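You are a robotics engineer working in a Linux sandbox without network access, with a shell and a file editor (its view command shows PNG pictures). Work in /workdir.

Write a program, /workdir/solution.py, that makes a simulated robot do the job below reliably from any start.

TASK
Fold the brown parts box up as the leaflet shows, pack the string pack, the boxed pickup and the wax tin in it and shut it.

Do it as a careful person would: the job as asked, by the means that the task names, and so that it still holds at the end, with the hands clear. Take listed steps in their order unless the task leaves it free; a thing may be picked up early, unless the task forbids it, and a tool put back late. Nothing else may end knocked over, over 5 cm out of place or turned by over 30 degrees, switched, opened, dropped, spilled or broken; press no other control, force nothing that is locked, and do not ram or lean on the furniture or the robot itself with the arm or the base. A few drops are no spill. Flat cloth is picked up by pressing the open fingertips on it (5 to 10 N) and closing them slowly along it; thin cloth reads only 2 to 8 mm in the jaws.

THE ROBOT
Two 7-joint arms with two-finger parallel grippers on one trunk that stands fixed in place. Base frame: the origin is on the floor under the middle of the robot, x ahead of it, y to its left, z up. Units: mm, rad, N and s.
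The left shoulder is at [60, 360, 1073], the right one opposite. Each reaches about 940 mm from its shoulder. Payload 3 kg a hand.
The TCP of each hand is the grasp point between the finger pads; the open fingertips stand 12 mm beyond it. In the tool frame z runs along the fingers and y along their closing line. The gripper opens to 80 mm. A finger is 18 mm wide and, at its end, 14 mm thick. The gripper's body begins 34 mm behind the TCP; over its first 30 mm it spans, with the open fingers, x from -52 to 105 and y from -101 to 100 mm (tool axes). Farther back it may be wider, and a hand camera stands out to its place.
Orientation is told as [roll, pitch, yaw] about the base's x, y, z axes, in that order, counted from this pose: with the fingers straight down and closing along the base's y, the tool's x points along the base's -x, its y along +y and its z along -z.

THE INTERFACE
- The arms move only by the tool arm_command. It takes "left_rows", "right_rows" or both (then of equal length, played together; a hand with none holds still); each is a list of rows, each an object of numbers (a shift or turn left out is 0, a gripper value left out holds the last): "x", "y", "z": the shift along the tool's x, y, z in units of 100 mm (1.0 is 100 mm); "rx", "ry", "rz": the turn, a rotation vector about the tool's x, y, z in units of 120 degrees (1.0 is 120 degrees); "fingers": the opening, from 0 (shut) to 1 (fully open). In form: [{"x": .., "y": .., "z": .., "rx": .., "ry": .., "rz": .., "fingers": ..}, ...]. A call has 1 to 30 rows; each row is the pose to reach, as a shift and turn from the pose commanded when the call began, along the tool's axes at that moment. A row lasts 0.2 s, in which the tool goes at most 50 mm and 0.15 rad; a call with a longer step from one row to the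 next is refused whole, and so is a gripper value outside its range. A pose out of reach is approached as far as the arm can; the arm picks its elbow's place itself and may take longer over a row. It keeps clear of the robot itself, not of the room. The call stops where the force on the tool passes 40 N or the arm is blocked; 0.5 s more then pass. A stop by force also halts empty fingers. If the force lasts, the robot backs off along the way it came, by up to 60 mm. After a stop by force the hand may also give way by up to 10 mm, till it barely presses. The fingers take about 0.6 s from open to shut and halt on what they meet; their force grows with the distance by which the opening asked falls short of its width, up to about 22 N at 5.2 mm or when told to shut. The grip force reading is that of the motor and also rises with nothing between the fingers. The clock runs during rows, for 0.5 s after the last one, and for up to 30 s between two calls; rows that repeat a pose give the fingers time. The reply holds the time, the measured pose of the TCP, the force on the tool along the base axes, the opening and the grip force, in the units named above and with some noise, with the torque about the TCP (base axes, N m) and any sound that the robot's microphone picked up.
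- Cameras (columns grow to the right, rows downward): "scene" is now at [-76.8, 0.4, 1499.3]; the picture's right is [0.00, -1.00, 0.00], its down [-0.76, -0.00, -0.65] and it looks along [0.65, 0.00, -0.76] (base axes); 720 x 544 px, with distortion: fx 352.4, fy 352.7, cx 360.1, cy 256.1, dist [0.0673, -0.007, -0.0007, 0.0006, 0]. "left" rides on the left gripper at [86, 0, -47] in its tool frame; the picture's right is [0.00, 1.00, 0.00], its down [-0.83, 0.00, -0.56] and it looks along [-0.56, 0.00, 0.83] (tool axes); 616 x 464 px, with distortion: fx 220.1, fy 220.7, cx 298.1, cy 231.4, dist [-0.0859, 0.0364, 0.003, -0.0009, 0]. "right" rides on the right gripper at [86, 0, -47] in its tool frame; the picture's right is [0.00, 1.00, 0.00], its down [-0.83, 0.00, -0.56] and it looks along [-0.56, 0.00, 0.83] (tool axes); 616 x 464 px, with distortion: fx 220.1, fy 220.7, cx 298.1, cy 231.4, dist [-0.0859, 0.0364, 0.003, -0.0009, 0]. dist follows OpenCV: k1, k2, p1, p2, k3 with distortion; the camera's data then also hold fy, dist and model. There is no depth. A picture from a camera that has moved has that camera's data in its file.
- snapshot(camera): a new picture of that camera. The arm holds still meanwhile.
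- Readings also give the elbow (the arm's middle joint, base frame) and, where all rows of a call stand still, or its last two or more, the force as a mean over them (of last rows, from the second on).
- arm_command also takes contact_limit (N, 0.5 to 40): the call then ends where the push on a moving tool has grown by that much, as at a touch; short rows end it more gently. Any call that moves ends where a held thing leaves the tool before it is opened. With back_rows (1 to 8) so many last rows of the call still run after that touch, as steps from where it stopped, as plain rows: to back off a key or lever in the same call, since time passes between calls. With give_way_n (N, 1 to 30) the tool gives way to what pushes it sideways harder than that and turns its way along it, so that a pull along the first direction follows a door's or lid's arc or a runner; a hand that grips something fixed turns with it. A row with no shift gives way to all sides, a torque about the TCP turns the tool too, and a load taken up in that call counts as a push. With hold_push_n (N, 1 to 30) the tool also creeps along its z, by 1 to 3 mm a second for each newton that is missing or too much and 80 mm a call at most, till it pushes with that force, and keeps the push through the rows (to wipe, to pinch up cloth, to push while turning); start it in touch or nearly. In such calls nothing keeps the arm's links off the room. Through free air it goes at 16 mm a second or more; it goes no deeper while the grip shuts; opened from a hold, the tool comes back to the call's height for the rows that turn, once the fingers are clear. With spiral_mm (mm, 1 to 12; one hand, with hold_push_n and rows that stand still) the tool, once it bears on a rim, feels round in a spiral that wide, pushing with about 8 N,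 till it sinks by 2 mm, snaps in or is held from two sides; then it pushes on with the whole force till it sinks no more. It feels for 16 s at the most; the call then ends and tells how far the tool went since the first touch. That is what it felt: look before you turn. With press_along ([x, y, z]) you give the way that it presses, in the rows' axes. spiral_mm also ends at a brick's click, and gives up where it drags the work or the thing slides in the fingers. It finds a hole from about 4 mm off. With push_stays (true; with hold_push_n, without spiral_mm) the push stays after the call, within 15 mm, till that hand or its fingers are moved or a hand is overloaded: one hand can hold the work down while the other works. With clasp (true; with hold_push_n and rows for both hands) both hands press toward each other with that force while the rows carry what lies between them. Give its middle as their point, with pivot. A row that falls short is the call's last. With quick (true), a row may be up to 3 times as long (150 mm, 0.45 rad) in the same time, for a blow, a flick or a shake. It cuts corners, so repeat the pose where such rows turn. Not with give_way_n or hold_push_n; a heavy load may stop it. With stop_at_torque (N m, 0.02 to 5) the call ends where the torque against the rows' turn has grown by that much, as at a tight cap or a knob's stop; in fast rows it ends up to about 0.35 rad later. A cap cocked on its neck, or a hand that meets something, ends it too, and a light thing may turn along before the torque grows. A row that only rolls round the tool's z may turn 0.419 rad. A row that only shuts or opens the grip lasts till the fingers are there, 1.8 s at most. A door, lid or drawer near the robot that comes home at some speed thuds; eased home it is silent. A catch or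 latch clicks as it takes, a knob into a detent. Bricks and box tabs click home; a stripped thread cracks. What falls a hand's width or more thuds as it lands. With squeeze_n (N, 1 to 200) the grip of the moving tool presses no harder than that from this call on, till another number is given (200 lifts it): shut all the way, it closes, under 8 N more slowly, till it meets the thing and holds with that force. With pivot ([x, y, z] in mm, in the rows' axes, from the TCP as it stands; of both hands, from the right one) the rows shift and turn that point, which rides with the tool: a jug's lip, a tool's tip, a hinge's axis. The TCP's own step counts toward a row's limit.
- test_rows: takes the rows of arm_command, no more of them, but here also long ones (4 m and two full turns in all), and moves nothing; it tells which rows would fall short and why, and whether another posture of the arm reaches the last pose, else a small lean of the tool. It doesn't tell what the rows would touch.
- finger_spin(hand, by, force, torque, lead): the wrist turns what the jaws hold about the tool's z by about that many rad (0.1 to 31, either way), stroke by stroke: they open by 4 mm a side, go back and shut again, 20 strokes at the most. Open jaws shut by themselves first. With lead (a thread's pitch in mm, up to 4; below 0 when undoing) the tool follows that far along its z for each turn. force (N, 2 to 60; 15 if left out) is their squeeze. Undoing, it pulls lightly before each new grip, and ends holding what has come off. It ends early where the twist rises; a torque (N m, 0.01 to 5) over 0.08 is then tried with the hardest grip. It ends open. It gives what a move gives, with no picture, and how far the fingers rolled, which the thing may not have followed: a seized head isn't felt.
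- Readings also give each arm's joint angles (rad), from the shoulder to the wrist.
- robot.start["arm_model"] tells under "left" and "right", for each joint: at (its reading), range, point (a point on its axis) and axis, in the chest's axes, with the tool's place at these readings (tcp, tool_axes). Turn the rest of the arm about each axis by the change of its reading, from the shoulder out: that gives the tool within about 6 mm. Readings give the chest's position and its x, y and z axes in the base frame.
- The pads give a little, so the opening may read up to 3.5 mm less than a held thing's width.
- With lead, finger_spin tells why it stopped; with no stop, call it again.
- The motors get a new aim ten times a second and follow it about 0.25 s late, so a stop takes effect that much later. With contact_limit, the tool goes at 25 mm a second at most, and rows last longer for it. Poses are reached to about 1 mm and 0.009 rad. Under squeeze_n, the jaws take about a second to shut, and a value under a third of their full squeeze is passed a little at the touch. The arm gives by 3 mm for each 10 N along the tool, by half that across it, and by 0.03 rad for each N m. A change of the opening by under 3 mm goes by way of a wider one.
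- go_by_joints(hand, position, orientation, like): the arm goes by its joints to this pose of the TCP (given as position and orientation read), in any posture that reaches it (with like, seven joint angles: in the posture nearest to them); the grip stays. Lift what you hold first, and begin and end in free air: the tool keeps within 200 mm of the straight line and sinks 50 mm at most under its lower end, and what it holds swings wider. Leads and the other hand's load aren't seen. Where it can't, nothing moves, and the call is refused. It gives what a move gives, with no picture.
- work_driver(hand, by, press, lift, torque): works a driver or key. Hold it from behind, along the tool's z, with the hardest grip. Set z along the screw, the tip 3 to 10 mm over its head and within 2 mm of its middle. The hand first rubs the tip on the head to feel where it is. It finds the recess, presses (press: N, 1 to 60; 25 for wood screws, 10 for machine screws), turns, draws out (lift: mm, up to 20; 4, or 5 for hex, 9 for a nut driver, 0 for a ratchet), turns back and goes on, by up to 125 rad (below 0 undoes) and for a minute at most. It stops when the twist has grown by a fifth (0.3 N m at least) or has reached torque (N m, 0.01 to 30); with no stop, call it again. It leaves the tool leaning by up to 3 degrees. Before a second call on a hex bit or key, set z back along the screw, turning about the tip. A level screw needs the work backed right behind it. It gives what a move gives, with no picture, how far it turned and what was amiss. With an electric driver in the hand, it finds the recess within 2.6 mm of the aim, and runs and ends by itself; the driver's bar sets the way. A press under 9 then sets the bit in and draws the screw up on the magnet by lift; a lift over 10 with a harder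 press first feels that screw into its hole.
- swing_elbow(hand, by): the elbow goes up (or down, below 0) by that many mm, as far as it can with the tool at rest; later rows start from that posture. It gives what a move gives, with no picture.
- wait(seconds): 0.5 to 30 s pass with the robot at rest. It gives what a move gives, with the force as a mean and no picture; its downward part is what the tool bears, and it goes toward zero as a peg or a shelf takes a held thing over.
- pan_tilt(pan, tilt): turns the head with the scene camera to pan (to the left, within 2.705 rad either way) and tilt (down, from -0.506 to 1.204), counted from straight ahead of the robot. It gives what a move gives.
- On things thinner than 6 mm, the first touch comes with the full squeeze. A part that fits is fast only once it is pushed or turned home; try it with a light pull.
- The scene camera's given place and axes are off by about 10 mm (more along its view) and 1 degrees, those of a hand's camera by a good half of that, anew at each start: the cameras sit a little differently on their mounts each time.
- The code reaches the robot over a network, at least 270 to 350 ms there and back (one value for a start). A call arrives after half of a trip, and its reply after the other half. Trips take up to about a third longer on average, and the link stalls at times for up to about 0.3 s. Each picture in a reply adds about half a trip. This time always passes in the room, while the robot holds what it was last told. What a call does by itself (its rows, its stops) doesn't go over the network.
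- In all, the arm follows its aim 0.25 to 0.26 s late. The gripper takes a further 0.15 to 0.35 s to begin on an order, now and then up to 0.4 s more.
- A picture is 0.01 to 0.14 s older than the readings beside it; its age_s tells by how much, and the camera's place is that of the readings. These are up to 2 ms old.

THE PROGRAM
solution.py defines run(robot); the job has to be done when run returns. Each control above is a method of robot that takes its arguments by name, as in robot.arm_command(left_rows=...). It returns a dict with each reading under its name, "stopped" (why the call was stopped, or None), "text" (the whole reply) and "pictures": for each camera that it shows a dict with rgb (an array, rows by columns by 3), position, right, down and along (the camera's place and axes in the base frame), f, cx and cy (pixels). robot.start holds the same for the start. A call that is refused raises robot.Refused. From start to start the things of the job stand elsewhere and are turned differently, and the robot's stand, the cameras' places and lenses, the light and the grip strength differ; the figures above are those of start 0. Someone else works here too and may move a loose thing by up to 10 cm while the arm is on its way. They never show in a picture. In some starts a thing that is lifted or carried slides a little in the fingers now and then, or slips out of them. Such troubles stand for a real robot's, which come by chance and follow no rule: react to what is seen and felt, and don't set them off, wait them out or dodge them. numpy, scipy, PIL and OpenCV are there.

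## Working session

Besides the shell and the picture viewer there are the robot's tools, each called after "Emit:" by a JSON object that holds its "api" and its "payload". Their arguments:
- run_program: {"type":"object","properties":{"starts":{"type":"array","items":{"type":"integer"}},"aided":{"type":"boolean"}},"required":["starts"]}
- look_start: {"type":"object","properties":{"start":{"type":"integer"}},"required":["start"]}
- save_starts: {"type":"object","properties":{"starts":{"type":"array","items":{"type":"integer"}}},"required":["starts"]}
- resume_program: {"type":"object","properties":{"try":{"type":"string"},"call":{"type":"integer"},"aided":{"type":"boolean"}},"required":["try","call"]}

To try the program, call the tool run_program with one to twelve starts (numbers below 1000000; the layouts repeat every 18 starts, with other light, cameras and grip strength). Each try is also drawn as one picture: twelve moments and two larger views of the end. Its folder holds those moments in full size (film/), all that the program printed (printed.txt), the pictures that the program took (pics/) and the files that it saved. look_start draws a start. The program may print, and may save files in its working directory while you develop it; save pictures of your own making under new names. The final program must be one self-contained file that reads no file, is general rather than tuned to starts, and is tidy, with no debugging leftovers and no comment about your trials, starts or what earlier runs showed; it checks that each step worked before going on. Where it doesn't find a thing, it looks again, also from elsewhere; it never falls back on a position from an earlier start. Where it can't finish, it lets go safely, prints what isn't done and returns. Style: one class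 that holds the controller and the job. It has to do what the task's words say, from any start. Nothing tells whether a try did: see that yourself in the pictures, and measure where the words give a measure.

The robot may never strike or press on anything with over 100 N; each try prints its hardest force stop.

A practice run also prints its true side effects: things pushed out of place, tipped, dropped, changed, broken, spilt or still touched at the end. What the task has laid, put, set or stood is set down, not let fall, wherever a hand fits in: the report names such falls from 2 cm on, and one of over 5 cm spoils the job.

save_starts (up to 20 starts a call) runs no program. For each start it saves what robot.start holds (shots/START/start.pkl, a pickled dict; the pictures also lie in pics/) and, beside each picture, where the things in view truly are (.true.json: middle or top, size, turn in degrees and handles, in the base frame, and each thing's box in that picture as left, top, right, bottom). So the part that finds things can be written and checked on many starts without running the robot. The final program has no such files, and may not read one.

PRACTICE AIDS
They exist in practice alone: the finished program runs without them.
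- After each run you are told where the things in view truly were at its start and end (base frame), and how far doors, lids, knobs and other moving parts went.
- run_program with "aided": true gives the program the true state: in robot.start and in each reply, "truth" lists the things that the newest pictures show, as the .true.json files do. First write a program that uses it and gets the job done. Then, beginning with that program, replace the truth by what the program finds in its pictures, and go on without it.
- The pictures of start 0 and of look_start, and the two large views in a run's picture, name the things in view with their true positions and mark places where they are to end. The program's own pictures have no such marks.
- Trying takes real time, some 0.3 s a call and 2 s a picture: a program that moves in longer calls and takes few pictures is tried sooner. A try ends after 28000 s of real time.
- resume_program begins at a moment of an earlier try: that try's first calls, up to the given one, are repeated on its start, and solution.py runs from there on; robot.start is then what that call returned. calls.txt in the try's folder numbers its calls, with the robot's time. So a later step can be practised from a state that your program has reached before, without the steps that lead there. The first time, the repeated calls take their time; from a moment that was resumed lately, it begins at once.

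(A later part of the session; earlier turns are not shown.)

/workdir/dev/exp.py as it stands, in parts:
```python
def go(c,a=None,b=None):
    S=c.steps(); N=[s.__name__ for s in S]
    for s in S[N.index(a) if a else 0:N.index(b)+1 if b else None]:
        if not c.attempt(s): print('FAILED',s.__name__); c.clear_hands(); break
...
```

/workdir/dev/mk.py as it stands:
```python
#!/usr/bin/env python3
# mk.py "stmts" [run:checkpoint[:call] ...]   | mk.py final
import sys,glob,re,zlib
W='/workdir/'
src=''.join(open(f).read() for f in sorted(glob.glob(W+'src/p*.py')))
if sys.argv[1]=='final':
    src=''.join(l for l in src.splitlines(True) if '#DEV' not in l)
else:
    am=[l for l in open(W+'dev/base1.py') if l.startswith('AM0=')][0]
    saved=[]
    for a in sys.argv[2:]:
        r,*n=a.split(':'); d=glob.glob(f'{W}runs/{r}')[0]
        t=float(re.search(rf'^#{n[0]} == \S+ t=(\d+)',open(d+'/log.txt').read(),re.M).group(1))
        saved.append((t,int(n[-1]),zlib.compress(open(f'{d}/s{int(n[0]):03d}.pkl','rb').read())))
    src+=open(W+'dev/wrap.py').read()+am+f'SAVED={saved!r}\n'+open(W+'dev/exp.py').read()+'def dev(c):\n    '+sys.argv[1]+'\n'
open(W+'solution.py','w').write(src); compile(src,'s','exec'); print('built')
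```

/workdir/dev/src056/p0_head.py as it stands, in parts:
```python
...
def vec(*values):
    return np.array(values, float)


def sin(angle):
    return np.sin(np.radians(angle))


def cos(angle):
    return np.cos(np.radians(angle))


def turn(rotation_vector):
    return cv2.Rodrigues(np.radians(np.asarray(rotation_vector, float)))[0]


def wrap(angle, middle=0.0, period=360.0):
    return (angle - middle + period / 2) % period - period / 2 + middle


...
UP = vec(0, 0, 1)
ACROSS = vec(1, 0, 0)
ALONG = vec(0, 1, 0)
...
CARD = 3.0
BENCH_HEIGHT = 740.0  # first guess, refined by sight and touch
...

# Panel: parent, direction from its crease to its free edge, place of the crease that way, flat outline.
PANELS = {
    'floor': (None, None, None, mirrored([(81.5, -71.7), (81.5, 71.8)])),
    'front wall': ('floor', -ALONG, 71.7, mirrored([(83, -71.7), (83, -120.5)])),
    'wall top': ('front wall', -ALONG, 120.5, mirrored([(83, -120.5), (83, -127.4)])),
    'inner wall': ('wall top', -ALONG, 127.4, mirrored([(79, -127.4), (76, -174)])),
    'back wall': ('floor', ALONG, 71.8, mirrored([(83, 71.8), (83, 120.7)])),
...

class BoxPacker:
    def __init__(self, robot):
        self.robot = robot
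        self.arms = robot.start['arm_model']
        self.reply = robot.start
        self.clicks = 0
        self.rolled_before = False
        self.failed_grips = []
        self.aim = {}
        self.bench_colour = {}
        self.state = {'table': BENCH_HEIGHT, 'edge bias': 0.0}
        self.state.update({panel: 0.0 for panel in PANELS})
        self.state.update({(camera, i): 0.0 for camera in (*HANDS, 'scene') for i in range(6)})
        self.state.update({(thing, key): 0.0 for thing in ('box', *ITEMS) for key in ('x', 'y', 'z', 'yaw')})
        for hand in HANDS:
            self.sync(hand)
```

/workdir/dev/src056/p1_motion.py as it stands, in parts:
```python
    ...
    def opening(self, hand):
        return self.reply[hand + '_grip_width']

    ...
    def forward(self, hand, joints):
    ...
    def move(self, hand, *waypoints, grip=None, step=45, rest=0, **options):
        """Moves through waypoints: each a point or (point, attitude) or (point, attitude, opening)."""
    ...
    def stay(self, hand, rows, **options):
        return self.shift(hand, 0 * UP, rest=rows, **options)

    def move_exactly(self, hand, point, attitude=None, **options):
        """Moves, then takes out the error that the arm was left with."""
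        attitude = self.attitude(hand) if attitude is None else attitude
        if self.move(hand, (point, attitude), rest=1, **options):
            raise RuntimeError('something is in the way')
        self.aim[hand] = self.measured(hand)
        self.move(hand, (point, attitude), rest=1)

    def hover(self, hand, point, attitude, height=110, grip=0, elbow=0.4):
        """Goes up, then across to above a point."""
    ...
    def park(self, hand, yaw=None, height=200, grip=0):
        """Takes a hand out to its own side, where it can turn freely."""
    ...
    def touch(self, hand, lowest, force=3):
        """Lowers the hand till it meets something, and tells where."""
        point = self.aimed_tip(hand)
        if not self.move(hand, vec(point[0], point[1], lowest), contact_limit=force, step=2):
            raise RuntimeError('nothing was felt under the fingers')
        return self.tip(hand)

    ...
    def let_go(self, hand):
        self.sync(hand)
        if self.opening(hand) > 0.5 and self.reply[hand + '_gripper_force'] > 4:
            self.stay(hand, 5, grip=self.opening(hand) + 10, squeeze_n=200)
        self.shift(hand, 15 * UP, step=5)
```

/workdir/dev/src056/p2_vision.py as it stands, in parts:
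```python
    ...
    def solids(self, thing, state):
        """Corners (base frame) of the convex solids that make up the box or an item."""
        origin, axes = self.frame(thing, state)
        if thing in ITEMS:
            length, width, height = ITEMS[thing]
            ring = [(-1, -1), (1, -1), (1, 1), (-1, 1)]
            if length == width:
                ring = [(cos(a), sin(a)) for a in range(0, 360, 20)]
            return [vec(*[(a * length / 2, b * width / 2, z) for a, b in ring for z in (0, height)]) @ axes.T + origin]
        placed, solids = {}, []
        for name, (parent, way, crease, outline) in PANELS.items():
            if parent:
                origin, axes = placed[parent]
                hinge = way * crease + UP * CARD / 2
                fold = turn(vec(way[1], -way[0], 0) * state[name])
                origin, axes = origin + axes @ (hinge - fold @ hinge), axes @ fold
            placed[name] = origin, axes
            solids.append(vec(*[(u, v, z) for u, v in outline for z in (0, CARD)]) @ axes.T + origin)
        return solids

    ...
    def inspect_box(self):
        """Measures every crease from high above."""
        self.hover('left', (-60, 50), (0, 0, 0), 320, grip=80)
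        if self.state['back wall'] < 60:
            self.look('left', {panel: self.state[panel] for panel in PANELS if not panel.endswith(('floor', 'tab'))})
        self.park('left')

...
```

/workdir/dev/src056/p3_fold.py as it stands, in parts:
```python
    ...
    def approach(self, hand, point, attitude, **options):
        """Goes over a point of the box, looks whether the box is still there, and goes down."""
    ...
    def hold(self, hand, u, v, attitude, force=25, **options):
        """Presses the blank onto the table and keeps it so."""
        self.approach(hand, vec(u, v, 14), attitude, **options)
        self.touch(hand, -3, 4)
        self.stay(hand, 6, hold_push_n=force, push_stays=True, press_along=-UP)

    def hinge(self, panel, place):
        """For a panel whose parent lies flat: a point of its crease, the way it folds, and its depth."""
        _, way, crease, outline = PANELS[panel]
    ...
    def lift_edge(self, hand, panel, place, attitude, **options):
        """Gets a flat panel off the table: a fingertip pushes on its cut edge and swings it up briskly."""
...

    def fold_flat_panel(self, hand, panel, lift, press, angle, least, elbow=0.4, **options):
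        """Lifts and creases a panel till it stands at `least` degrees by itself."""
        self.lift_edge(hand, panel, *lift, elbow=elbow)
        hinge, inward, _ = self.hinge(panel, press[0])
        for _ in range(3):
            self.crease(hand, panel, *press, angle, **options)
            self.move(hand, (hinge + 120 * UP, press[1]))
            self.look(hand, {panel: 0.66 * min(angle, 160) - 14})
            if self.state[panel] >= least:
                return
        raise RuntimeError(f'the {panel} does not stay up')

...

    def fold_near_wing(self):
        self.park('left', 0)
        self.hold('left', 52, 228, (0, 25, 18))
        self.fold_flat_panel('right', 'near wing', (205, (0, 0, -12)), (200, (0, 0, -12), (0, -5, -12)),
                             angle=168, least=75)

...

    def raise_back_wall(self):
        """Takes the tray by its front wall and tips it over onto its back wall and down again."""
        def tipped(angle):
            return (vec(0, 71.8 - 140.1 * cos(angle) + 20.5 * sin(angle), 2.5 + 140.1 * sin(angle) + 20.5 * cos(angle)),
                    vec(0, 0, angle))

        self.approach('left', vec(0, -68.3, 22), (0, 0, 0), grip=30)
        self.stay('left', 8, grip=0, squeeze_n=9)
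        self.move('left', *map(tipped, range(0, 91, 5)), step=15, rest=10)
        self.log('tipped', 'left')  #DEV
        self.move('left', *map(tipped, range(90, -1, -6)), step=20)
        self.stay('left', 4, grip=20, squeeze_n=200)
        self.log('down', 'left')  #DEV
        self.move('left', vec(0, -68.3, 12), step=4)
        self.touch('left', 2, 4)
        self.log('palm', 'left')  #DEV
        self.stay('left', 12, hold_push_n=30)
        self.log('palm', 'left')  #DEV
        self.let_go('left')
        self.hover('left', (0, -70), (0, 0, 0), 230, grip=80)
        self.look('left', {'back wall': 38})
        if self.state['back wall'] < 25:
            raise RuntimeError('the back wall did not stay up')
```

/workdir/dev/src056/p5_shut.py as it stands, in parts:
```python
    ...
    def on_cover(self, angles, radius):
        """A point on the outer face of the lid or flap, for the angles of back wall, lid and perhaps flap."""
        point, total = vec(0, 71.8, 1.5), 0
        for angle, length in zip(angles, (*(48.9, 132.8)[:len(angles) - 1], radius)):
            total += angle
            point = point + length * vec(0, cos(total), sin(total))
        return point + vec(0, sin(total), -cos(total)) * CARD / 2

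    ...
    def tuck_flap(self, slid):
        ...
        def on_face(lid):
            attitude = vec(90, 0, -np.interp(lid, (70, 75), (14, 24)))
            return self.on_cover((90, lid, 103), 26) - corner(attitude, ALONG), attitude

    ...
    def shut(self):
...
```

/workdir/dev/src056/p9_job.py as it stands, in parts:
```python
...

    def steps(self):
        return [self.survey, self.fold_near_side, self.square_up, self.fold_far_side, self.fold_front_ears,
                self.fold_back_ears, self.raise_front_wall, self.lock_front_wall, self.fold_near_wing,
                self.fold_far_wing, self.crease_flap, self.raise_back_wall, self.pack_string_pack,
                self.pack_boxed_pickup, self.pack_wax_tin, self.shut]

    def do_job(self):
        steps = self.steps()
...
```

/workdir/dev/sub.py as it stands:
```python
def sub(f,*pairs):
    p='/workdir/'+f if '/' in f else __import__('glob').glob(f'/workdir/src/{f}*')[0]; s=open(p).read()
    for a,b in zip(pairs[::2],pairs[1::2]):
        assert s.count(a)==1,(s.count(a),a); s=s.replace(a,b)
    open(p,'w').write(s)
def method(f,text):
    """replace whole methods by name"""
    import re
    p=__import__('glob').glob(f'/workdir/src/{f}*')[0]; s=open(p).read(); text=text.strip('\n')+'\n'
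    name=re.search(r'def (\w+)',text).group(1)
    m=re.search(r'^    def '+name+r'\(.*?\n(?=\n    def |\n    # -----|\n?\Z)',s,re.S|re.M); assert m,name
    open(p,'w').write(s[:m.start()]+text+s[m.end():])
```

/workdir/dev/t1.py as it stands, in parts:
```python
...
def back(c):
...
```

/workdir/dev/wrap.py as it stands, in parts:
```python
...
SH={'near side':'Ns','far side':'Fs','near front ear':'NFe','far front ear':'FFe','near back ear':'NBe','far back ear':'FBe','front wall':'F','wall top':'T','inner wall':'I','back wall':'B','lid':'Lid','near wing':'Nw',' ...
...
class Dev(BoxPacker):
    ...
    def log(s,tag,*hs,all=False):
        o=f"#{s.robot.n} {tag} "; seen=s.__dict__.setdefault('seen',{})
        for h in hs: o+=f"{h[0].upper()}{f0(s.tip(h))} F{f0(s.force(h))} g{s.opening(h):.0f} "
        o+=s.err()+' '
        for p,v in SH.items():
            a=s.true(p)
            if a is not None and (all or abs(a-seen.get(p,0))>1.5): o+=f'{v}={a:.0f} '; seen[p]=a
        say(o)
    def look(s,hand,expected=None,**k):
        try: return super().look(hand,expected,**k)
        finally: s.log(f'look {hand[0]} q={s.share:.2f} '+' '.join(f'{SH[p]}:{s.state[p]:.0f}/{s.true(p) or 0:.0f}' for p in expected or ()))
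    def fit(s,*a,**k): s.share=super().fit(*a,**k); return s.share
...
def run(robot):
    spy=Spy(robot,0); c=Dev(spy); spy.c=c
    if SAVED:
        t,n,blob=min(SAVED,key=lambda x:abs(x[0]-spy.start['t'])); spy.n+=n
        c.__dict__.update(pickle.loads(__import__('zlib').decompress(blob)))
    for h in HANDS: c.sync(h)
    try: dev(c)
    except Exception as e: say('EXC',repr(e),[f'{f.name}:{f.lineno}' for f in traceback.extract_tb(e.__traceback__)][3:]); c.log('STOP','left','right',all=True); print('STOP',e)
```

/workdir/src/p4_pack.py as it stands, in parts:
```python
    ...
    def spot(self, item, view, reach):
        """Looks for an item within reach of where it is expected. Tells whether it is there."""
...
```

```bash
cd /workdir && cat > /tmp/e.py <<'E'
from sub import *
sub('p5',"self.on_cover((90, lid, 103), 26)","self.on_cover((90, lid, np.interp(lid, (70, 75), (103, 106))), 26)")
sub('p0',"{'table': BENCH_HEIGHT, 'edge bias': 0.0}","{'table': BENCH_HEIGHT, 'rocked': 0.0, 'edge bias': 0.0}")
sub('p2',"""        placed, solids = {}, []
        for name, (parent, way, crease, outline) in PANELS.items():
            if parent:
                origin, axes = placed[parent]
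                hinge = way * crease + UP * CARD / 2
                fold = turn(vec(way[1], -way[0], 0) * state[name])
                origin, axes = origin + axes @ (hinge - fold @ hinge), axes @ fold
            placed[name] = origin, axes
""","""        angles = {**state, 'floor': -max(0, min(state['rocked'], state['back wall']))}
        placed, solids = {'table': (origin, axes)}, []
        for name, (parent, way, crease, outline) in PANELS.items():
            origin, axes = placed[parent]
            hinge = way * crease + UP * CARD / 2
            fold = turn(vec(way[1], -way[0], 0) * angles[name])
            placed[name] = origin, axes = origin + axes @ (hinge - fold @ hinge), axes @ fold
""")
sub('p0',"""# Panel: parent, direction from its crease to its free edge, place of the crease that way, flat outline.
""","""# Panel: parent, direction from its crease to its free edge, place of the crease that way, flat outline.
# The floor can rock on its back edge till the back wall lies on the table.
""","'floor': (None, None, None,","'floor': ('table', ALONG, 71.8,")
sub('p3',"""        self.approach(hand, vec(u, v, 14), attitude, **options)
        self.touch(hand, -3, 4)
""","""        self.approach(hand, vec(u, v, 14), attitude, **options)
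        self.press_down(hand, force)

    def press_down(self, hand, force):
        self.touch(hand, -3, 4)
""",
"angle, least, elbow=0.4, **options):","angle, least, elbow=0.4, height=110, **options):",
"self.lift_edge(hand, panel, *lift, elbow=elbow)","self.lift_edge(hand, panel, *lift, elbow=elbow, height=height)")
s=open('/workdir/src/p3_fold.py').read()
a=s.index("    def fold_near_wing"); b=s.index("    def raise_back_wall")
s=s[:a]+s[b:]+'''    def fold_on_lid(self, holder, spot, attitude, *fold, **options):
        """One hand rocks the box back till its lid lies on the table, while the other folds a panel of the lid."""
        u, radius = spot[0], spot[1] - 71.8
        arc = [vec(u, 71.8 + radius * cos(angle), 14 + radius * sin(angle)) for angle in range(44, -1, -4)]
        self.hover(holder, arc[0], attitude, 170)
        self.look(holder, {'rocked': 0, 'back wall': self.state['back wall']})
        self.move(holder, *arc, step=12)
        self.log('rocked', holder)  #DEV
        self.press_down(holder, 25)
        self.log('held', holder)  #DEV
        self.state['rocked'] = 90
        hand = 'left' if holder == 'right' else 'right'
        self.fold_flat_panel(hand, *fold, height=140, **options)
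        self.park(hand)
        self.move(holder, *arc[::-1], step=5)
        self.log('eased', holder)  #DEV
        self.hover(holder, arc[0], attitude, 170)
        self.log('off', holder)  #DEV

    def fold_near_wing(self):
        self.park('left', 0)
        self.fold_on_lid('left', (52, 236), (0, 25, 18), 'near wing', (215, (0, 0, -12)),
                         (215, (0, 0, -12), (0, -5, -12)), angle=168, least=75)

    def fold_far_wing(self):
        self.park('left', -180)
        self.fold_on_lid('right', (-45, 212), (0, -5, -18), 'far wing', (218, (-180, 0, 17)),
                         (226, (-180, 0, 18), (-180, 8, 20)), angle=168, least=75, elbow=0.75)

    def crease_flap(self):
        """Bends the flap only part of the way: its spring against the inner wall is what keeps the lid shut."""
        self.park('left', -90)
        self.fold_on_lid('right', (0, 136), (90, -4, 0), 'flap', (0, (-90, -5, 0)),
                         (0, (-90, 0, 0), (-90, 0, 0)), angle=93, least=35, dwell=2)

'''
open('/workdir/src/p3_fold.py','w').write(s)
sub('p9',"""self.lock_front_wall, self.fold_near_wing,
                self.fold_far_wing, self.crease_flap, self.raise_back_wall, self.pack_string_pack,""",
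"""self.lock_front_wall, self.raise_back_wall,
                self.fold_near_wing, self.fold_far_wing, self.crease_flap, self.pack_string_pack,""")
sub('dev/wrap.py',"""{SH[p]}:{s.state[p]:.0f}/""","""{SH.get(p,p)}:{s.state[p]:.0f}/""",
"        c.__dict__.update(pickle.loads(__import__('zlib').decompress(blob)))\n","        c.__dict__.update(pickle.loads(__import__('zlib').decompress(blob))); c.state.setdefault('rocked',0.)\n")
E
dev/py /tmp/e.py && tail -62 src/p3_fold.py | head -32 && dev/mk.py "[c.attempt(s,1) or 1/0 for s in (c.raise_back_wall,c.fold_near_wing,c.fold_far_wing,c.crease_flap)]" 056_start20:325; grep -n '^325\|^324' runs/056_start20/calls.txt
```

```text
        if self.state['front wall'] < 80 or self.clicks < 2:
            raise RuntimeError('the tabs are not in their slots')

    def raise_back_wall(self):
        """Takes the tray by its front wall and tips it over onto its back wall and down again."""
        def tipped(angle):
            return (vec(0, 71.8 - 140.1 * cos(angle) + 20.5 * sin(angle), 2.5 + 140.1 * sin(angle) + 20.5 * cos(angle)),
                    vec(0, 0, angle))

        self.approach('left', vec(0, -68.3, 22), (0, 0, 0), grip=30)
        self.stay('left', 8, grip=0, squeeze_n=9)
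        self.move('left', *map(tipped, range(0, 91, 5)), step=15, rest=10)
        self.log('tipped', 'left')  #DEV
        self.move('left', *map(tipped, range(90, -1, -6)), step=20)
        self.stay('left', 4, grip=20, squeeze_n=200)
        self.log('down', 'left')  #DEV
        self.move('left', vec(0, -68.3, 12), step=4)
        self.touch('left', 2, 4)
        self.log('palm', 'left')  #DEV
        self.stay('left', 12, hold_push_n=30)
        self.log('palm', 'left')  #DEV
        self.let_go('left')
        self.hover('left', (0, -70), (0, 0, 0), 230, grip=80)
        self.look('left', {'back wall': 38})
        if self.state['back wall'] < 25:
            raise RuntimeError('the back wall did not stay up')

    def fold_on_lid(self, holder, spot, attitude, *fold, **options):
        """One hand rocks the box back till its lid lies on the table, while the other folds a panel of the lid."""
        u, radius = spot[0], spot[1] - 71.8
        arc = [vec(u, 71.8 + radius * cos(angle), 14 + radius * sin(angle)) for angle in range(44, -1, -4)]
        self.hover(holder, arc[0], attitude, 170)
built
324:324 695.5 s arm_command
325:325 696.9 s wait
```

Emit:
{"api": "resume_program", "payload": {"try": "056_start20", "call": 325, "aided": true}}

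```text
start 20: the program ran to its end; ended at 993 s after 142 calls; force stops 0; side effects: none; picture: runs/059_start20/film.png
truly, at the start (base frame, mm): brown parts box middle [503.0, -6.0, 741.0], turned 36.0 degrees; string pack middle [687.0, 217.0, 748.0], turned 100.0 degrees; brown parts box inside top [502.0, -4.0, 743.0], turned 36.0 degrees; boxed pickup middle [724.0, 98.0, 750.0], turned -169.0 degrees; wax tin middle [724.0, -10.0, 749.0], turned 163.0 degrees; brown parts box inner wall middle [592.0, -129.0, 741.0], turned to -0.0 degrees (shut 90.0, open 0.0); brown parts box wall top middle [576.0, -107.0, 741.0], turned to -0.0 degrees (shut 90.0, open 0.0); brown parts box right lid wing middle [470.0, 204.0, 741.0], turned to 0.0 degrees (shut 90.0, open 0.0); brown parts box front wall middle [559.0, -84.0, 741.0], turned to -0.0 degrees (shut 90.0, open 0.0); brown parts box right back ear middle [534.0, 134.0, 741.0], turned to 0.0 degrees (shut 90.0, open 0.0); brown parts box right front ear middle [646.0, -23.0, 741.0], turned to -0.0 degrees (shut 90.0, open 0.0); brown parts box left front ear middle [474.0, -147.0, 741.0], turned to -0.0 degrees (shut 90.0, open 0.0); brown parts box lid middle [394.0, 146.0, 741.0], turned to -0.0 degrees (shut 90.0, open 0.0); brown parts box lid flap middle [344.0, 216.0, 741.0], turned to 0.0 degrees (shut 90.0, open 0.0); brown parts box right side middle [590.0, 56.0, 741.0], turned to -0.0 degrees (shut 90.0, open 0.0); brown parts box back wall middle [447.0, 72.0, 741.0], turned to -0.0 degrees (shut 90.0, open 0.0)
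truly, at the end (base frame, mm): brown parts box middle [502.0, 36.0, 779.0], turned 9.0 degrees; string pack middle [687.0, 217.0, 748.0], turned 100.0 degrees; brown parts box inside top [502.0, 38.0, 779.0], turned 9.0 degrees; boxed pickup middle [724.0, 98.0, 750.0], turned -169.0 degrees; wax tin middle [724.0, -10.0, 749.0], turned 163.0 degrees; brown parts box lid flap middle [464.0, 289.0, 757.0], turned to 49.9 degrees (shut 90.0, open 0.0); brown parts box right lid wing middle [551.0, 225.0, 760.0], turned to 91.7 degrees (shut 90.0, open 0.0); brown parts box left lid wing middle [400.0, 202.0, 760.0], turned to 90.9 degrees (shut 90.0, open 0.0); brown parts box lid middle [476.0, 210.0, 742.0], turned to -0.0 degrees (shut 90.0, open 0.0); brown parts box back wall middle [489.0, 121.0, 741.0], turned to 31.5 degrees (shut 90.0, open 0.0); brown parts box right back ear middle [545.0, 114.0, 765.0], turned to 90.2 degrees (shut 90.0, open 0.0); brown parts box left back ear middle [438.0, 97.0, 765.0], turned to 92.4 degrees (shut 90.0, open 0.0); brown parts box right side middle [581.0, 61.0, 800.0], turned to 89.2 degrees (shut 90.0, open 0.0); brown parts box left side middle [419.0, 36.0, 800.0], turned to 89.2 degrees (shut 90.0, open 0.0); brown parts box front wall middle [509.0, -12.0, 838.0], turned to 89.4 degrees (shut 90.0, open 0.0); pin block middle [768.0, 565.0, 749.0], turned -90.0 degrees
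truly, parts that move: brown parts box inner wall turns from 90 (shut) to 0 (open) degrees: -0 at the start, -0 to 124 on the way, 89.3 at the end; brown parts box wall top turns from 90 (shut) to 0 (open) degrees: -0 at the start, -0.2 to 91.6 on the way, 89.9 at the end; brown parts box right lid wing turns from 90 (shut) to 0 (open) degrees: 0 at the start, 0 to 165.8 on the way, 91.7 at the end; brown parts box front wall turns from 90 (shut) to 0 (open) degrees: -0 at the start, -0.2 to 92.1 on the way, 89.4 at the end; brown parts box right back ear turns from 90 (shut) to 0 (open) degrees: 0 at the start, -10.6 to 166.3 on the way, 90.2 at the end; brown parts box right front ear turns from 90 (shut) to 0 (open) degrees: -0 at the start, -10.6 to 144.5 on the way, 89.6 at the end; brown parts box left front ear turns from 90 (shut) to 0 (open) degrees: -0 at the start, -8.7 to 143.8 on the way, 89.6 at the end; brown parts box lid turns from 90 (shut) to 0 (open) degrees: -0 at the start, -0.5 to 0.2 on the way, -0 at the end
```

```bash
cd /workdir && cut -c1-200 runs/059_start20/log.txt
```

```text
#327 look l q=0.94  box[1.7 0.7]y-0.2 
#332 tipped L[1 92 143] F[-2 1 2] g11 box[2.2 77.2]y-0.4t85 B=85 
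#334 down L[1 -70 24] F[0 -1 -1] g20 box[1.5 -0.3]y-0.2 T=84 I=95 B=34 
#336 palm L[-0 -70 6] F[-0 -0 0] g20 box[2.5 -0.4]y0.3 
#337 palm L[2 -73 5] F[-4 2 30] g20 box[3.4 -1.5]y0.3t2 T=92 I=89 
#342 look l q=0.96 B:33/33 box[1.5 1.8]y-0.1 
#347 == raise_back_wall t=750 real=665 J=0.01l2 box[1.5 1.8]y-0.1 Ns=89 Fs=89 NFe=90 NBe=92 FBe=90 F=89 T=90 B=33 Lid=-0 Nw=0 Fw=0 Fl=1 
#351 look l q=0.98 rocked:0/0 B:33/33 box[-0.1 0.2]y-0.1 
#352 rocked L[54 236 14] F[-0 1 0] g0 box[-0.7 11.3]y-0.1t32 
#354 held L[54 236 7] F[-6 -1 24] g0 box[0.3 11.2]y-0.1t32 
#356 look r q=0.91 Nw:0/0 box[0.4 10.9]y0.0t32 
#361 push R[-126 229 3] F[-10 -3 4] g0 box[0.4 10.9]y0.0t32 
#362 arc R[-92 229 42] F[-4 -2 6] g0 box[1.5 11.8]y0.0t32 Nw=80 
#366 look r q=0.95 Nw:37/38 box[-0.3 11.1]y-0.1t32 Nw=38 
#371 fold R[-50 229 14] F[-3 1 2] g0 box[2.5 9.7]y0.5t32 Nw=165 
#375 look r q=0.95 Nw:92/91 box[-0.7 10.5]y-0.2t32 Nw=91 
#380 eased L[52 191 126] F[0 0 0] g0 box[-0.7 10.5]y-0.2t32 
#382 off L[51 192 168] F[-1 -0 -0] g0 box[-0.7 10.5]y-0.2t32 
#386 == fold_near_wing t=830 real=727 J=0.32l4 box[-0.7 10.5]y-0.2t32 Ns=89 Fs=89 NFe=90 NBe=92 FBe=90 T=90 B=32 Lid=-0 Nw=91 Fw=1 Fl=1 
#392 look r q=0.97 rocked:36/0 B:32/32 box[-0.7 10.7]y-0.4t32 
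#393 rocked R[-47 212 16] F[-1 0 1] g0 box[-0.7 10.7]y-0.4t32 
#395 held R[-46 212 4] F[-6 -7 23] g0 box[-0.7 10.7]y-0.4t31 
#398 look l q=0.95 Fw:0/1 box[-0.2 10.2]y-0.4t32 
#403 push L[128 205 6] F[12 -3 -0] g0 box[-0.2 10.2]y-0.4t32 Fw=4 
#404 arc L[96 205 43] F[4 -0 4] g0 box[-0.2 10.2]y-0.4t32 Fw=78 
#408 look l q=0.96 Fw:37/38 box[-0.4 9.9]y-0.5t32 Fw=38 
#413 fold L[50 214 15] F[2 -1 2] g0 box[-0.3 10.9]y-0.5t32 Fw=166 
#417 look l q=0.96 Fw:92/92 box[-0.2 10.3]y-0.5t32 Fw=92 
#421 eased R[-46 170 106] F[0 -1 0] g0 box[-0.5 8.3]y-0.1t31 
#423 off R[-46 170 164] F[-1 1 0] g0 box[-0.5 8.3]y-0.0t31 
#427 == fold_far_wing t=915 real=788 J=0.17l7 box[-0.5 8.3]y-0.1t31 Ns=89 Fs=89 NFe=90 NBe=92 FBe=90 F=89 B=32 Lid=-0 Nw=91 Fw=92 Fl=1 
#432 look r q=0.98 rocked:36/0 B:31/32 box[-0.3 11.1]y-0.3t31 
#433 rocked R[0 137 15] F[1 -0 1] g0 box[-0.3 11.1]y-0.3t31 
#435 held R[1 138 2] F[-7 -9 25] g0 box[-0.3 11.1]y-0.3t32 
#438 look l q=1.00 Fl:-0/1 box[0.1 11.1]y-0.1t32 
#443 push L[12 303 1] F[-1 13 0] g0 box[0.1 11.1]y-0.1t32 
#444 arc L[13 270 41] F[-3 5 9] g0 box[0.1 11.1]y-0.1t32 Fl=80 
#448 look l q=1.00 Fl:37/38 box[0.0 11.1]y0.0t32 Fl=38 
#453 fold L[0 264 28] F[0 4 -1] g0 box[1.0 10.9]y0.0t32 Fl=91 
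#457 look l q=1.00 Fl:49/50 box[0.7 10.8]y-0.1t32 Fl=50 
#460 eased R[-3 116 53] F[-0 -1 0] g0 box[-1.4 10.1]y0.1t32 
#462 off R[-2 116 166] F[-1 -0 0] g0 box[-1.4 10.1]y0.1t32 
#467 == crease_flap t=993 real=848 J=0.29l4 box[-1.4 10.1]y0.1t32 Ns=89 Fs=89 NFe=90 NBe=92 FBe=90 F=89 B=32 Lid=-0 Nw=91 Fw=92 Fl=50 
```

View /workdir/runs/059_start20/film.png

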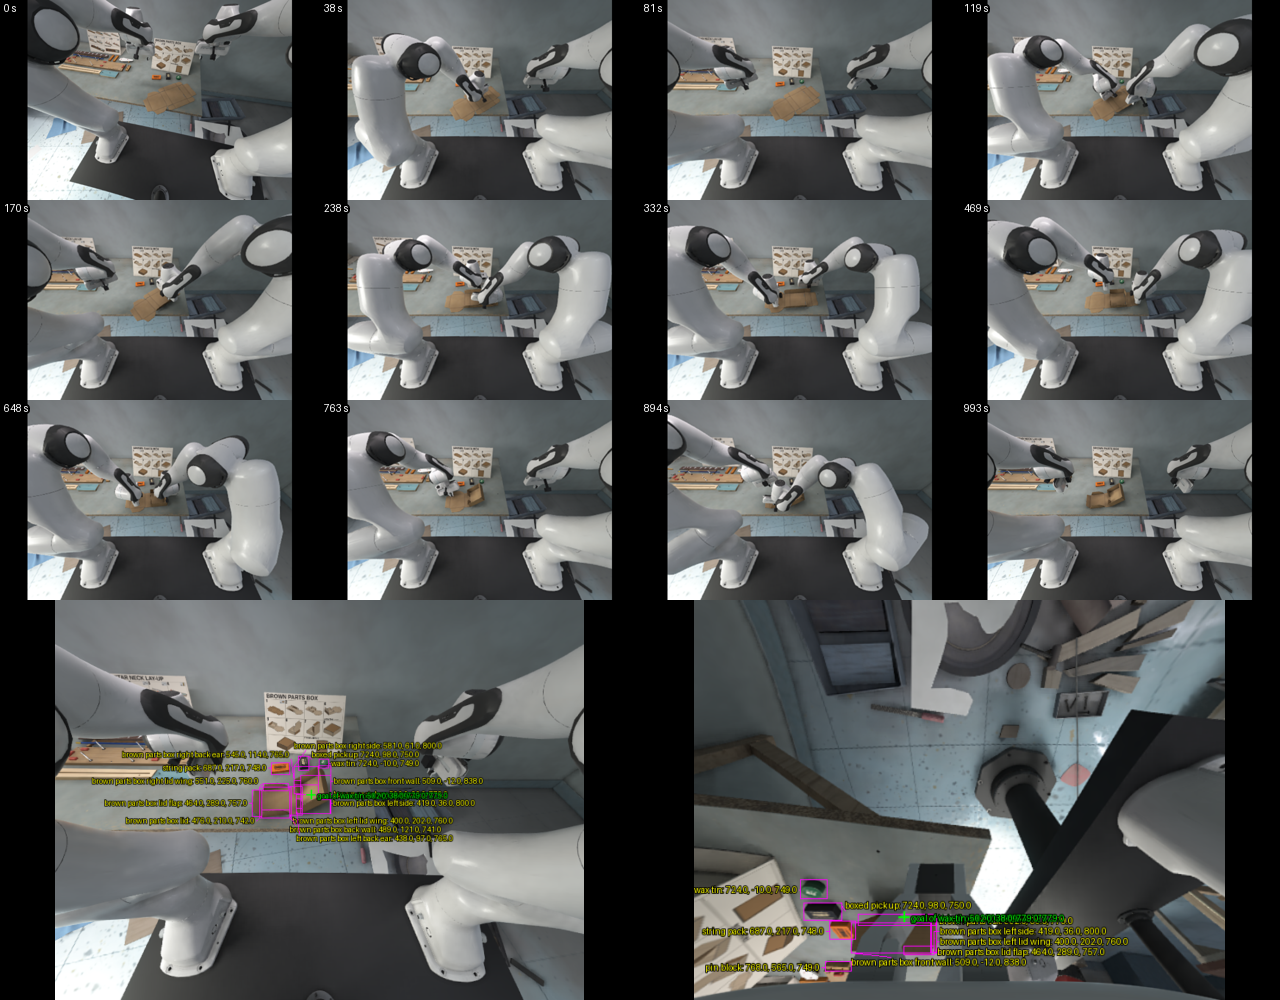

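```bash
cd /workdir && cat > /tmp/e.py <<'E'
from sub import *
s=open('/workdir/src/p3_fold.py').read()
b=s.index("    def raise_back_wall")
s=s[:b]+'''    def on_front_wall(self, tilt, height=20.5):
        """The waypoint at which the fingers straddle the front wall of a tray that is tipped back."""
        point = vec(0, 71.8, 2.5) + turn(-tilt * ACROSS) @ vec(0, -140.1, height)
        return point, vec(0, 0, tilt)

    def look_at_tilt(self, hand):
        self.look(hand, {key: self.state[key] for key in ('rocked', 'back wall')})
        return tray_tilt(self.state)

    def tip_tray(self, *tilts):
        """Takes the tray by its front wall, tips it about its back edge to each tilt in turn, and lets go."""
        self.hover('left', (0, -70), (0, 0, 0), 170, grip=30)
        tilt = self.look_at_tilt('left')
        self.move('left', self.on_front_wall(tilt, 80))
        self.move_exactly('left', *self.on_front_wall(tilt), contact_limit=8, step=5)
        self.stay('left', 8, grip=0, squeeze_n=9)
        self.log('pinched', 'left')  #DEV
        if not 4 < self.opening('left') < 16:
            self.stay('left', 4, grip=30, squeeze_n=200)
            raise RuntimeError('the front wall is not between the fingers')
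        for begin, end in zip((tilt, *tilts), tilts):
            path = map(self.on_front_wall, np.linspace(begin, end, 2 + int(abs(end - begin) / 5)))
            self.move('left', *path, step=15, rest=10 if end > begin else 0)
            self.log('tipped', 'left')  #DEV
        self.stay('left', 4, grip=24, squeeze_n=200)

    def raise_back_wall(self):
        """Folds the tray over onto its back wall and leaves it leaning there, with the lid on the table."""
        self.tip_tray(90, 33)
        self.move('left', self.on_front_wall(33, 80), step=10)
        self.state.update({'rocked': 90, 'back wall': 33})
        self.hover('left', (0, -70), (0, 0, 0), 230, grip=80)
        self.look_at_tilt('left')
        if self.state['back wall'] < 25:
            raise RuntimeError('the back wall did not stay up')

    def hold_lid(self, hand, u, v, attitude):
        """Presses the lid onto the table, by way of an arc in case the box has rocked forward."""
        arc = [vec(u, 71.8 + (v - 71.8) * cos(a), 14 + (v - 71.8) * sin(a)) for a in range(44, -1, -4)]
        self.hover(hand, arc[0], attitude, 170)
        self.look_at_tilt(hand)
        self.move(hand, *arc, step=12)
        self.press_down(hand, 25)
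        self.log('held', hand)  #DEV
        self.state['rocked'] = 90

    def fold_near_wing(self):
        self.park('left', 0)
        self.hold_lid('left', 52, 236, (0, 25, 18))
        self.fold_flat_panel('right', 'near wing', (215, (0, 0, -12)), (215, (0, 0, -12), (0, -5, -12)),
                             angle=168, least=75, height=140)

    def fold_far_wing(self):
        self.park('left', -180)
        self.hold_lid('right', -45, 212, (0, -5, -18))
        self.fold_flat_panel('left', 'far wing', (222, (-180, 0, 17)), (230, (-180, 0, 18), (-180, 8, 20)),
                             angle=168, least=75, elbow=0.75)

    def crease_flap(self):
        """Bends the flap only part of the way: its spring against the inner wall is what keeps the lid shut."""
        self.park('left', -90)
        self.hold_lid('right', 0, 134, (90, -4, 0))
        self.fold_flat_panel('left', 'flap', (0, (-90, -5, 0)), (0, (-90, 0, 0), (-90, 0, 0)),
                             angle=93, least=35, dwell=2)

    def set_tray_down(self):
        """Lowers the tray onto its floor and presses the front wall home once more."""
        self.park('left', 0)
        self.tip_tray(0)
        self.move('left', vec(0, -68.3, 12), step=4)
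        self.touch('left', 2, 4)
        self.stay('left', 12, hold_push_n=30)
        self.log('palm', 'left')  #DEV
        self.let_go('left')
        self.state['rocked'] = 0
        self.hover('left', (0, -70), (0, 0, 0), 230, grip=80)
        if self.look_at_tilt('left') > 10:
            raise RuntimeError('the tray does not stay on its floor')
        self.state['rocked'] = 0

'''
open('/workdir/src/p3_fold.py','w').write(s)
sub('p0',"class BoxPacker:",'''def tray_tilt(state):
    return max(0, min(state['rocked'], state['back wall']))


class BoxPacker:''')
sub('p2',"-max(0, min(state['rocked'], state['back wall']))","-tray_tilt(state)",
"""            self.look('left', {panel: self.state[panel] for panel in PANELS if not panel.endswith(('floor', 'tab'))})
""","""            creases = [panel for panel in PANELS if not panel.endswith(('floor', 'tab'))]
            self.look('left', {key: self.state[key] for key in ('rocked', *creases)})
""")
method('p9','''
    def steps(self):
        return [self.survey, self.fold_near_side, self.square_up, self.fold_far_side, self.fold_front_ears,
                self.fold_back_ears, self.raise_front_wall, self.lock_front_wall, self.raise_back_wall,
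                self.fold_near_wing, self.fold_far_wing, self.crease_flap, self.set_tray_down,
                self.pack_string_pack, self.pack_boxed_pickup, self.pack_wax_tin, self.shut]
''')
E
dev/py /tmp/e.py && dev/mk.py "go(c,'raise_back_wall')" 056_start20:325
```

```text
built
```

Emit:
{"api": "resume_program", "payload": {"try": "056_start20", "call": 325, "aided": true}}

```text
start 20: the program ran to its end; ended at 1300 s after 311 calls; force stops 0; side effects: none; picture: runs/060_start20/film.png
truly, at the start (base frame, mm): brown parts box middle [503.0, -6.0, 741.0], turned 36.0 degrees; string pack middle [687.0, 217.0, 748.0], turned 100.0 degrees; brown parts box inside top [502.0, -4.0, 743.0], turned 36.0 degrees; boxed pickup middle [724.0, 98.0, 750.0], turned -169.0 degrees; wax tin middle [724.0, -10.0, 749.0], turned 163.0 degrees; brown parts box inner wall middle [592.0, -129.0, 741.0], turned to -0.0 degrees (shut 90.0, open 0.0); brown parts box wall top middle [576.0, -107.0, 741.0], turned to -0.0 degrees (shut 90.0, open 0.0); brown parts box right lid wing middle [470.0, 204.0, 741.0], turned to 0.0 degrees (shut 90.0, open 0.0); brown parts box front wall middle [559.0, -84.0, 741.0], turned to -0.0 degrees (shut 90.0, open 0.0); brown parts box right back ear middle [534.0, 134.0, 741.0], turned to 0.0 degrees (shut 90.0, open 0.0); brown parts box right front ear middle [646.0, -23.0, 741.0], turned to -0.0 degrees (shut 90.0, open 0.0); brown parts box left front ear middle [474.0, -147.0, 741.0], turned to -0.0 degrees (shut 90.0, open 0.0); brown parts box lid middle [394.0, 146.0, 741.0], turned to -0.0 degrees (shut 90.0, open 0.0); brown parts box lid flap middle [344.0, 216.0, 741.0], turned to 0.0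 degrees (shut 90.0, open 0.0); brown parts box right side middle [590.0, 56.0, 741.0], turned to -0.0 degrees (shut 90.0, open 0.0); brown parts box back wall middle [447.0, 72.0, 741.0], turned to -0.0 degrees (shut 90.0, open 0.0)
truly, at the end (base frame, mm): brown parts box inside top [500.0, 17.0, 743.0], turned 7.0 degrees; brown parts box back wall middle [492.0, 88.0, 766.0], turned to 87.6 degrees (shut 90.0, open 0.0); brown parts box wall top middle [509.0, -53.0, 791.0], turned to 89.3 degrees (shut 90.0, open 0.0); brown parts box front wall middle [509.0, -56.0, 766.0], turned to 89.4 degrees (shut 90.0, open 0.0); brown parts box inner wall middle [508.0, -49.0, 766.0], turned to 89.9 degrees (shut 90.0, open 0.0); pin block middle [768.0, 565.0, 749.0], turned -90.0 degrees; brown parts box lid middle [500.0, 22.0, 788.0], turned to 94.9 degrees (shut 90.0, open 0.0); brown parts box left lid wing middle [423.0, 11.0, 769.0], turned to 90.1 degrees (shut 90.0, open 0.0); brown parts box left side middle [419.0, 6.0, 766.0], turned to 89.6 degrees (shut 90.0, open 0.0); brown parts box right side middle [581.0, 25.0, 766.0], turned to 89.6 degrees (shut 90.0, open 0.0)
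truly, parts that move: brown parts box inner wall turns from 90 (shut) to 0 (open) degrees: -0 at the start, -0 to 96.4 on the way, 89.9 at the end; brown parts box wall top turns from 90 (shut) to 0 (open) degrees: -0 at the start, -0 to 91.3 on the way, 89.3 at the end; brown parts box right lid wing turns from 90 (shut) to 0 (open) degrees: 0 at the start, 0 to 165.7 on the way, 91 at the end; brown parts box front wall turns from 90 (shut) to 0 (open) degrees: -0 at the start, -0 to 90.5 on the way, 89.4 at the end; brown parts box right back ear turns from 90 (shut) to 0 (open) degrees: 0 at the start, 0 to 90.7 on the way, 89.5 at the end; brown parts box right front ear turns from 90 (shut) to 0 (open) degrees: -0 at the start, -0 to 89.6 on the way, 89.6 at the end; brown parts box left front ear turns from 90 (shut) to 0 (open) degrees: -0 at the start, -0 to 89.6 on the way, 89.6 at the end; brown parts box lid turns from 90 (shut) to 0 (open) degrees: -0 at the start, -0.7 to 94.9 on the way, 94.9 at the end
```

```bash
cd /workdir; grep -E 'rocked|pinched|tipped|palm|held|==|TROUBLE|!#|tucked|past|both|entered|left it' runs/060_start20/log.txt | cut -c1-170
```

```text
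#328 look l q=0.95 rocked:-1/0 B:-0/0 box[1.8 0.8]y-0.4 
#332 pinched L[0 -69 24] F[-1 -0 -1] g10 box[1.7 -0.2]y-0.4 I=94 
#333 tipped L[2 92 145] F[1 0 2] g10 box[2.3 75.4]y-0.6t85 B=83 Lid=2 
#334 tipped L[1 -34 99] F[-0 0 -0] g10 box[1.9 9.9]y-0.4t34 B=34 Lid=-0 
#340 look l q=0.99 rocked:90/0 B:34/34 box[1.2 12.9]y-0.5t34 T=85 
#345 == raise_back_wall t=744 real=32 J=0.01l2 box[1.2 12.9]y-0.5t34 Ns=89 Fs=89 NBe=92 FBe=90 T=85 B=34 Lid=-0 Nw=0 Fw=0 Fl=1 
#349 look l q=1.00 rocked:90/0 B:33/34 box[-0.0 12.0]y-0.3t34 
#352 held L[54 236 7] F[-7 -1 24] g0 box[-0.0 12.0]y-0.3t34 
#381 == fold_near_wing t=814 real=83 J=0.32l4 box[-0.5 10.3]y0.0t33 Ns=89 Fs=89 NBe=92 FBe=90 F=89 B=33 Lid=-0 Nw=91 Fw=2 Fl=0 
#387 look r q=0.97 rocked:90/0 B:33/33 box[-0.6 11.1]y-0.3t33 
#390 held R[-44 214 5] F[-5 -6 25] g0 box[-0.6 11.1]y-0.3t33 
#421 == fold_far_wing t=897 real=141 J=0.15l7 box[-0.3 10.0]y-0.4t33 Ns=89 Fs=89 NBe=92 FBe=90 F=89 T=85 B=33 Lid=-0 Nw=91 Fw=92 Fl=0 
#426 look r q=0.98 rocked:90/0 B:33/33 box[-0.0 11.8]y-0.5t33 
#429 held R[1 134 3] F[-8 -9 25] g0 box[-0.0 11.8]y-0.5t33 
#460 == crease_flap t=972 real=208 J=0.29l4 box[0.2 10.7]y-0.1t32 Ns=89 Fs=89 NBe=92 FBe=90 F=89 B=32 Lid=-0 Nw=91 Fw=92 Fl=50 
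#465 look l q=0.98 rocked:90/0 B:32/32 box[1.8 11.4]y-0.3t32 
#469 pinched L[-0 -35 95] F[1 0 1] g10 box[0.7 10.6]y-0.1t33 I=96 
#470 tipped L[0 -67 23] F[-0 -0 1] g10 box[1.4 1.4]y0.4 
#474 palm L[1 -72 5] F[-4 2 29] g24 box[2.1 -0.7]y0.4t2 T=91 I=89 
#478 look l q=0.97 rocked:0/0 B:31/33 box[2.1 0.8]y-0.4 
#483 == set_tray_down t=1019 real=242 J=0.32l4 box[2.1 0.8]y-0.4 Ns=89 Fs=89 NBe=92 FBe=90 F=89 T=90 I=89 B=33 Lid=-1 Nw=91 Fw=92 Fl=50 
#522 == pack_string_pack t=1090 real=293 J=0.31l4 box[1.9 0.7]y-0.5 Ns=89 Fs=89 NBe=92 FBe=90 F=89 T=90 I=89 B=33 Lid=-1 Nw=91 Fw=92 Fl=50 
#559 == pack_boxed_pickup t=1158 real=339 J=0.32l4 box[1.3 -0.1]y-0.5 Ns=89 Fs=89 NFe=90 NBe=92 FBe=90 F=89 T=90 B=32 Lid=-1 Nw=91 Fw=92 Fl=50 
#588 == pack_wax_tin t=1210 real=377 J=0.3r7 box[2.2 1.0]y-0.6 Ns=89 Fs=89 NFe=90 NBe=92 FBe=90 F=89 T=90 B=32 Lid=-1 Nw=91 Fw=92 Fl=50 
#615 tucked L[3 47 54] F[1 2 1] g76 R[-0 -68 59] F[0 -2 -0] g0 box[1.2 0.2]y-0.1 Fl=99 
#616 past L[3 45 52] F[1 1 2] g76 R[1 -68 59] F[-0 -2 -0] g0 box[1.2 0.2]y-0.1 Lid=68 Fl=103 
#618 both L[2 44 46] F[0 2 0] g76 R[-0 -66 55] F[-0 -2 -0] g0 box[0.4 1.3]y-0.6 NBe=89 Lid=81 Fl=94 
#619 entered L[2 44 45] F[-0 1 3] g76 R[-1 -66 55] F[0 -3 -2] g0 box[0.5 2.3]y-0.6 Lid=82 Fl=93 
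#621 left it L[2 44 45] F[0 0 3] g76 R[-1 -144 66] F[0 -1 -0] g0 box[0.5 2.3]y-0.6 
#636 == shut t=1300 real=449 J=0.32l4 box[0.1 1.0]y-0.2 Ns=89 Fs=89 NBe=90 FBe=90 F=89 T=89 I=90 B=88 Lid=95 Nw=90 Fw=91 Fl=85 
```

```bash
cd /workdir && dev/mk.py "go(c)"
```

```text
built
```

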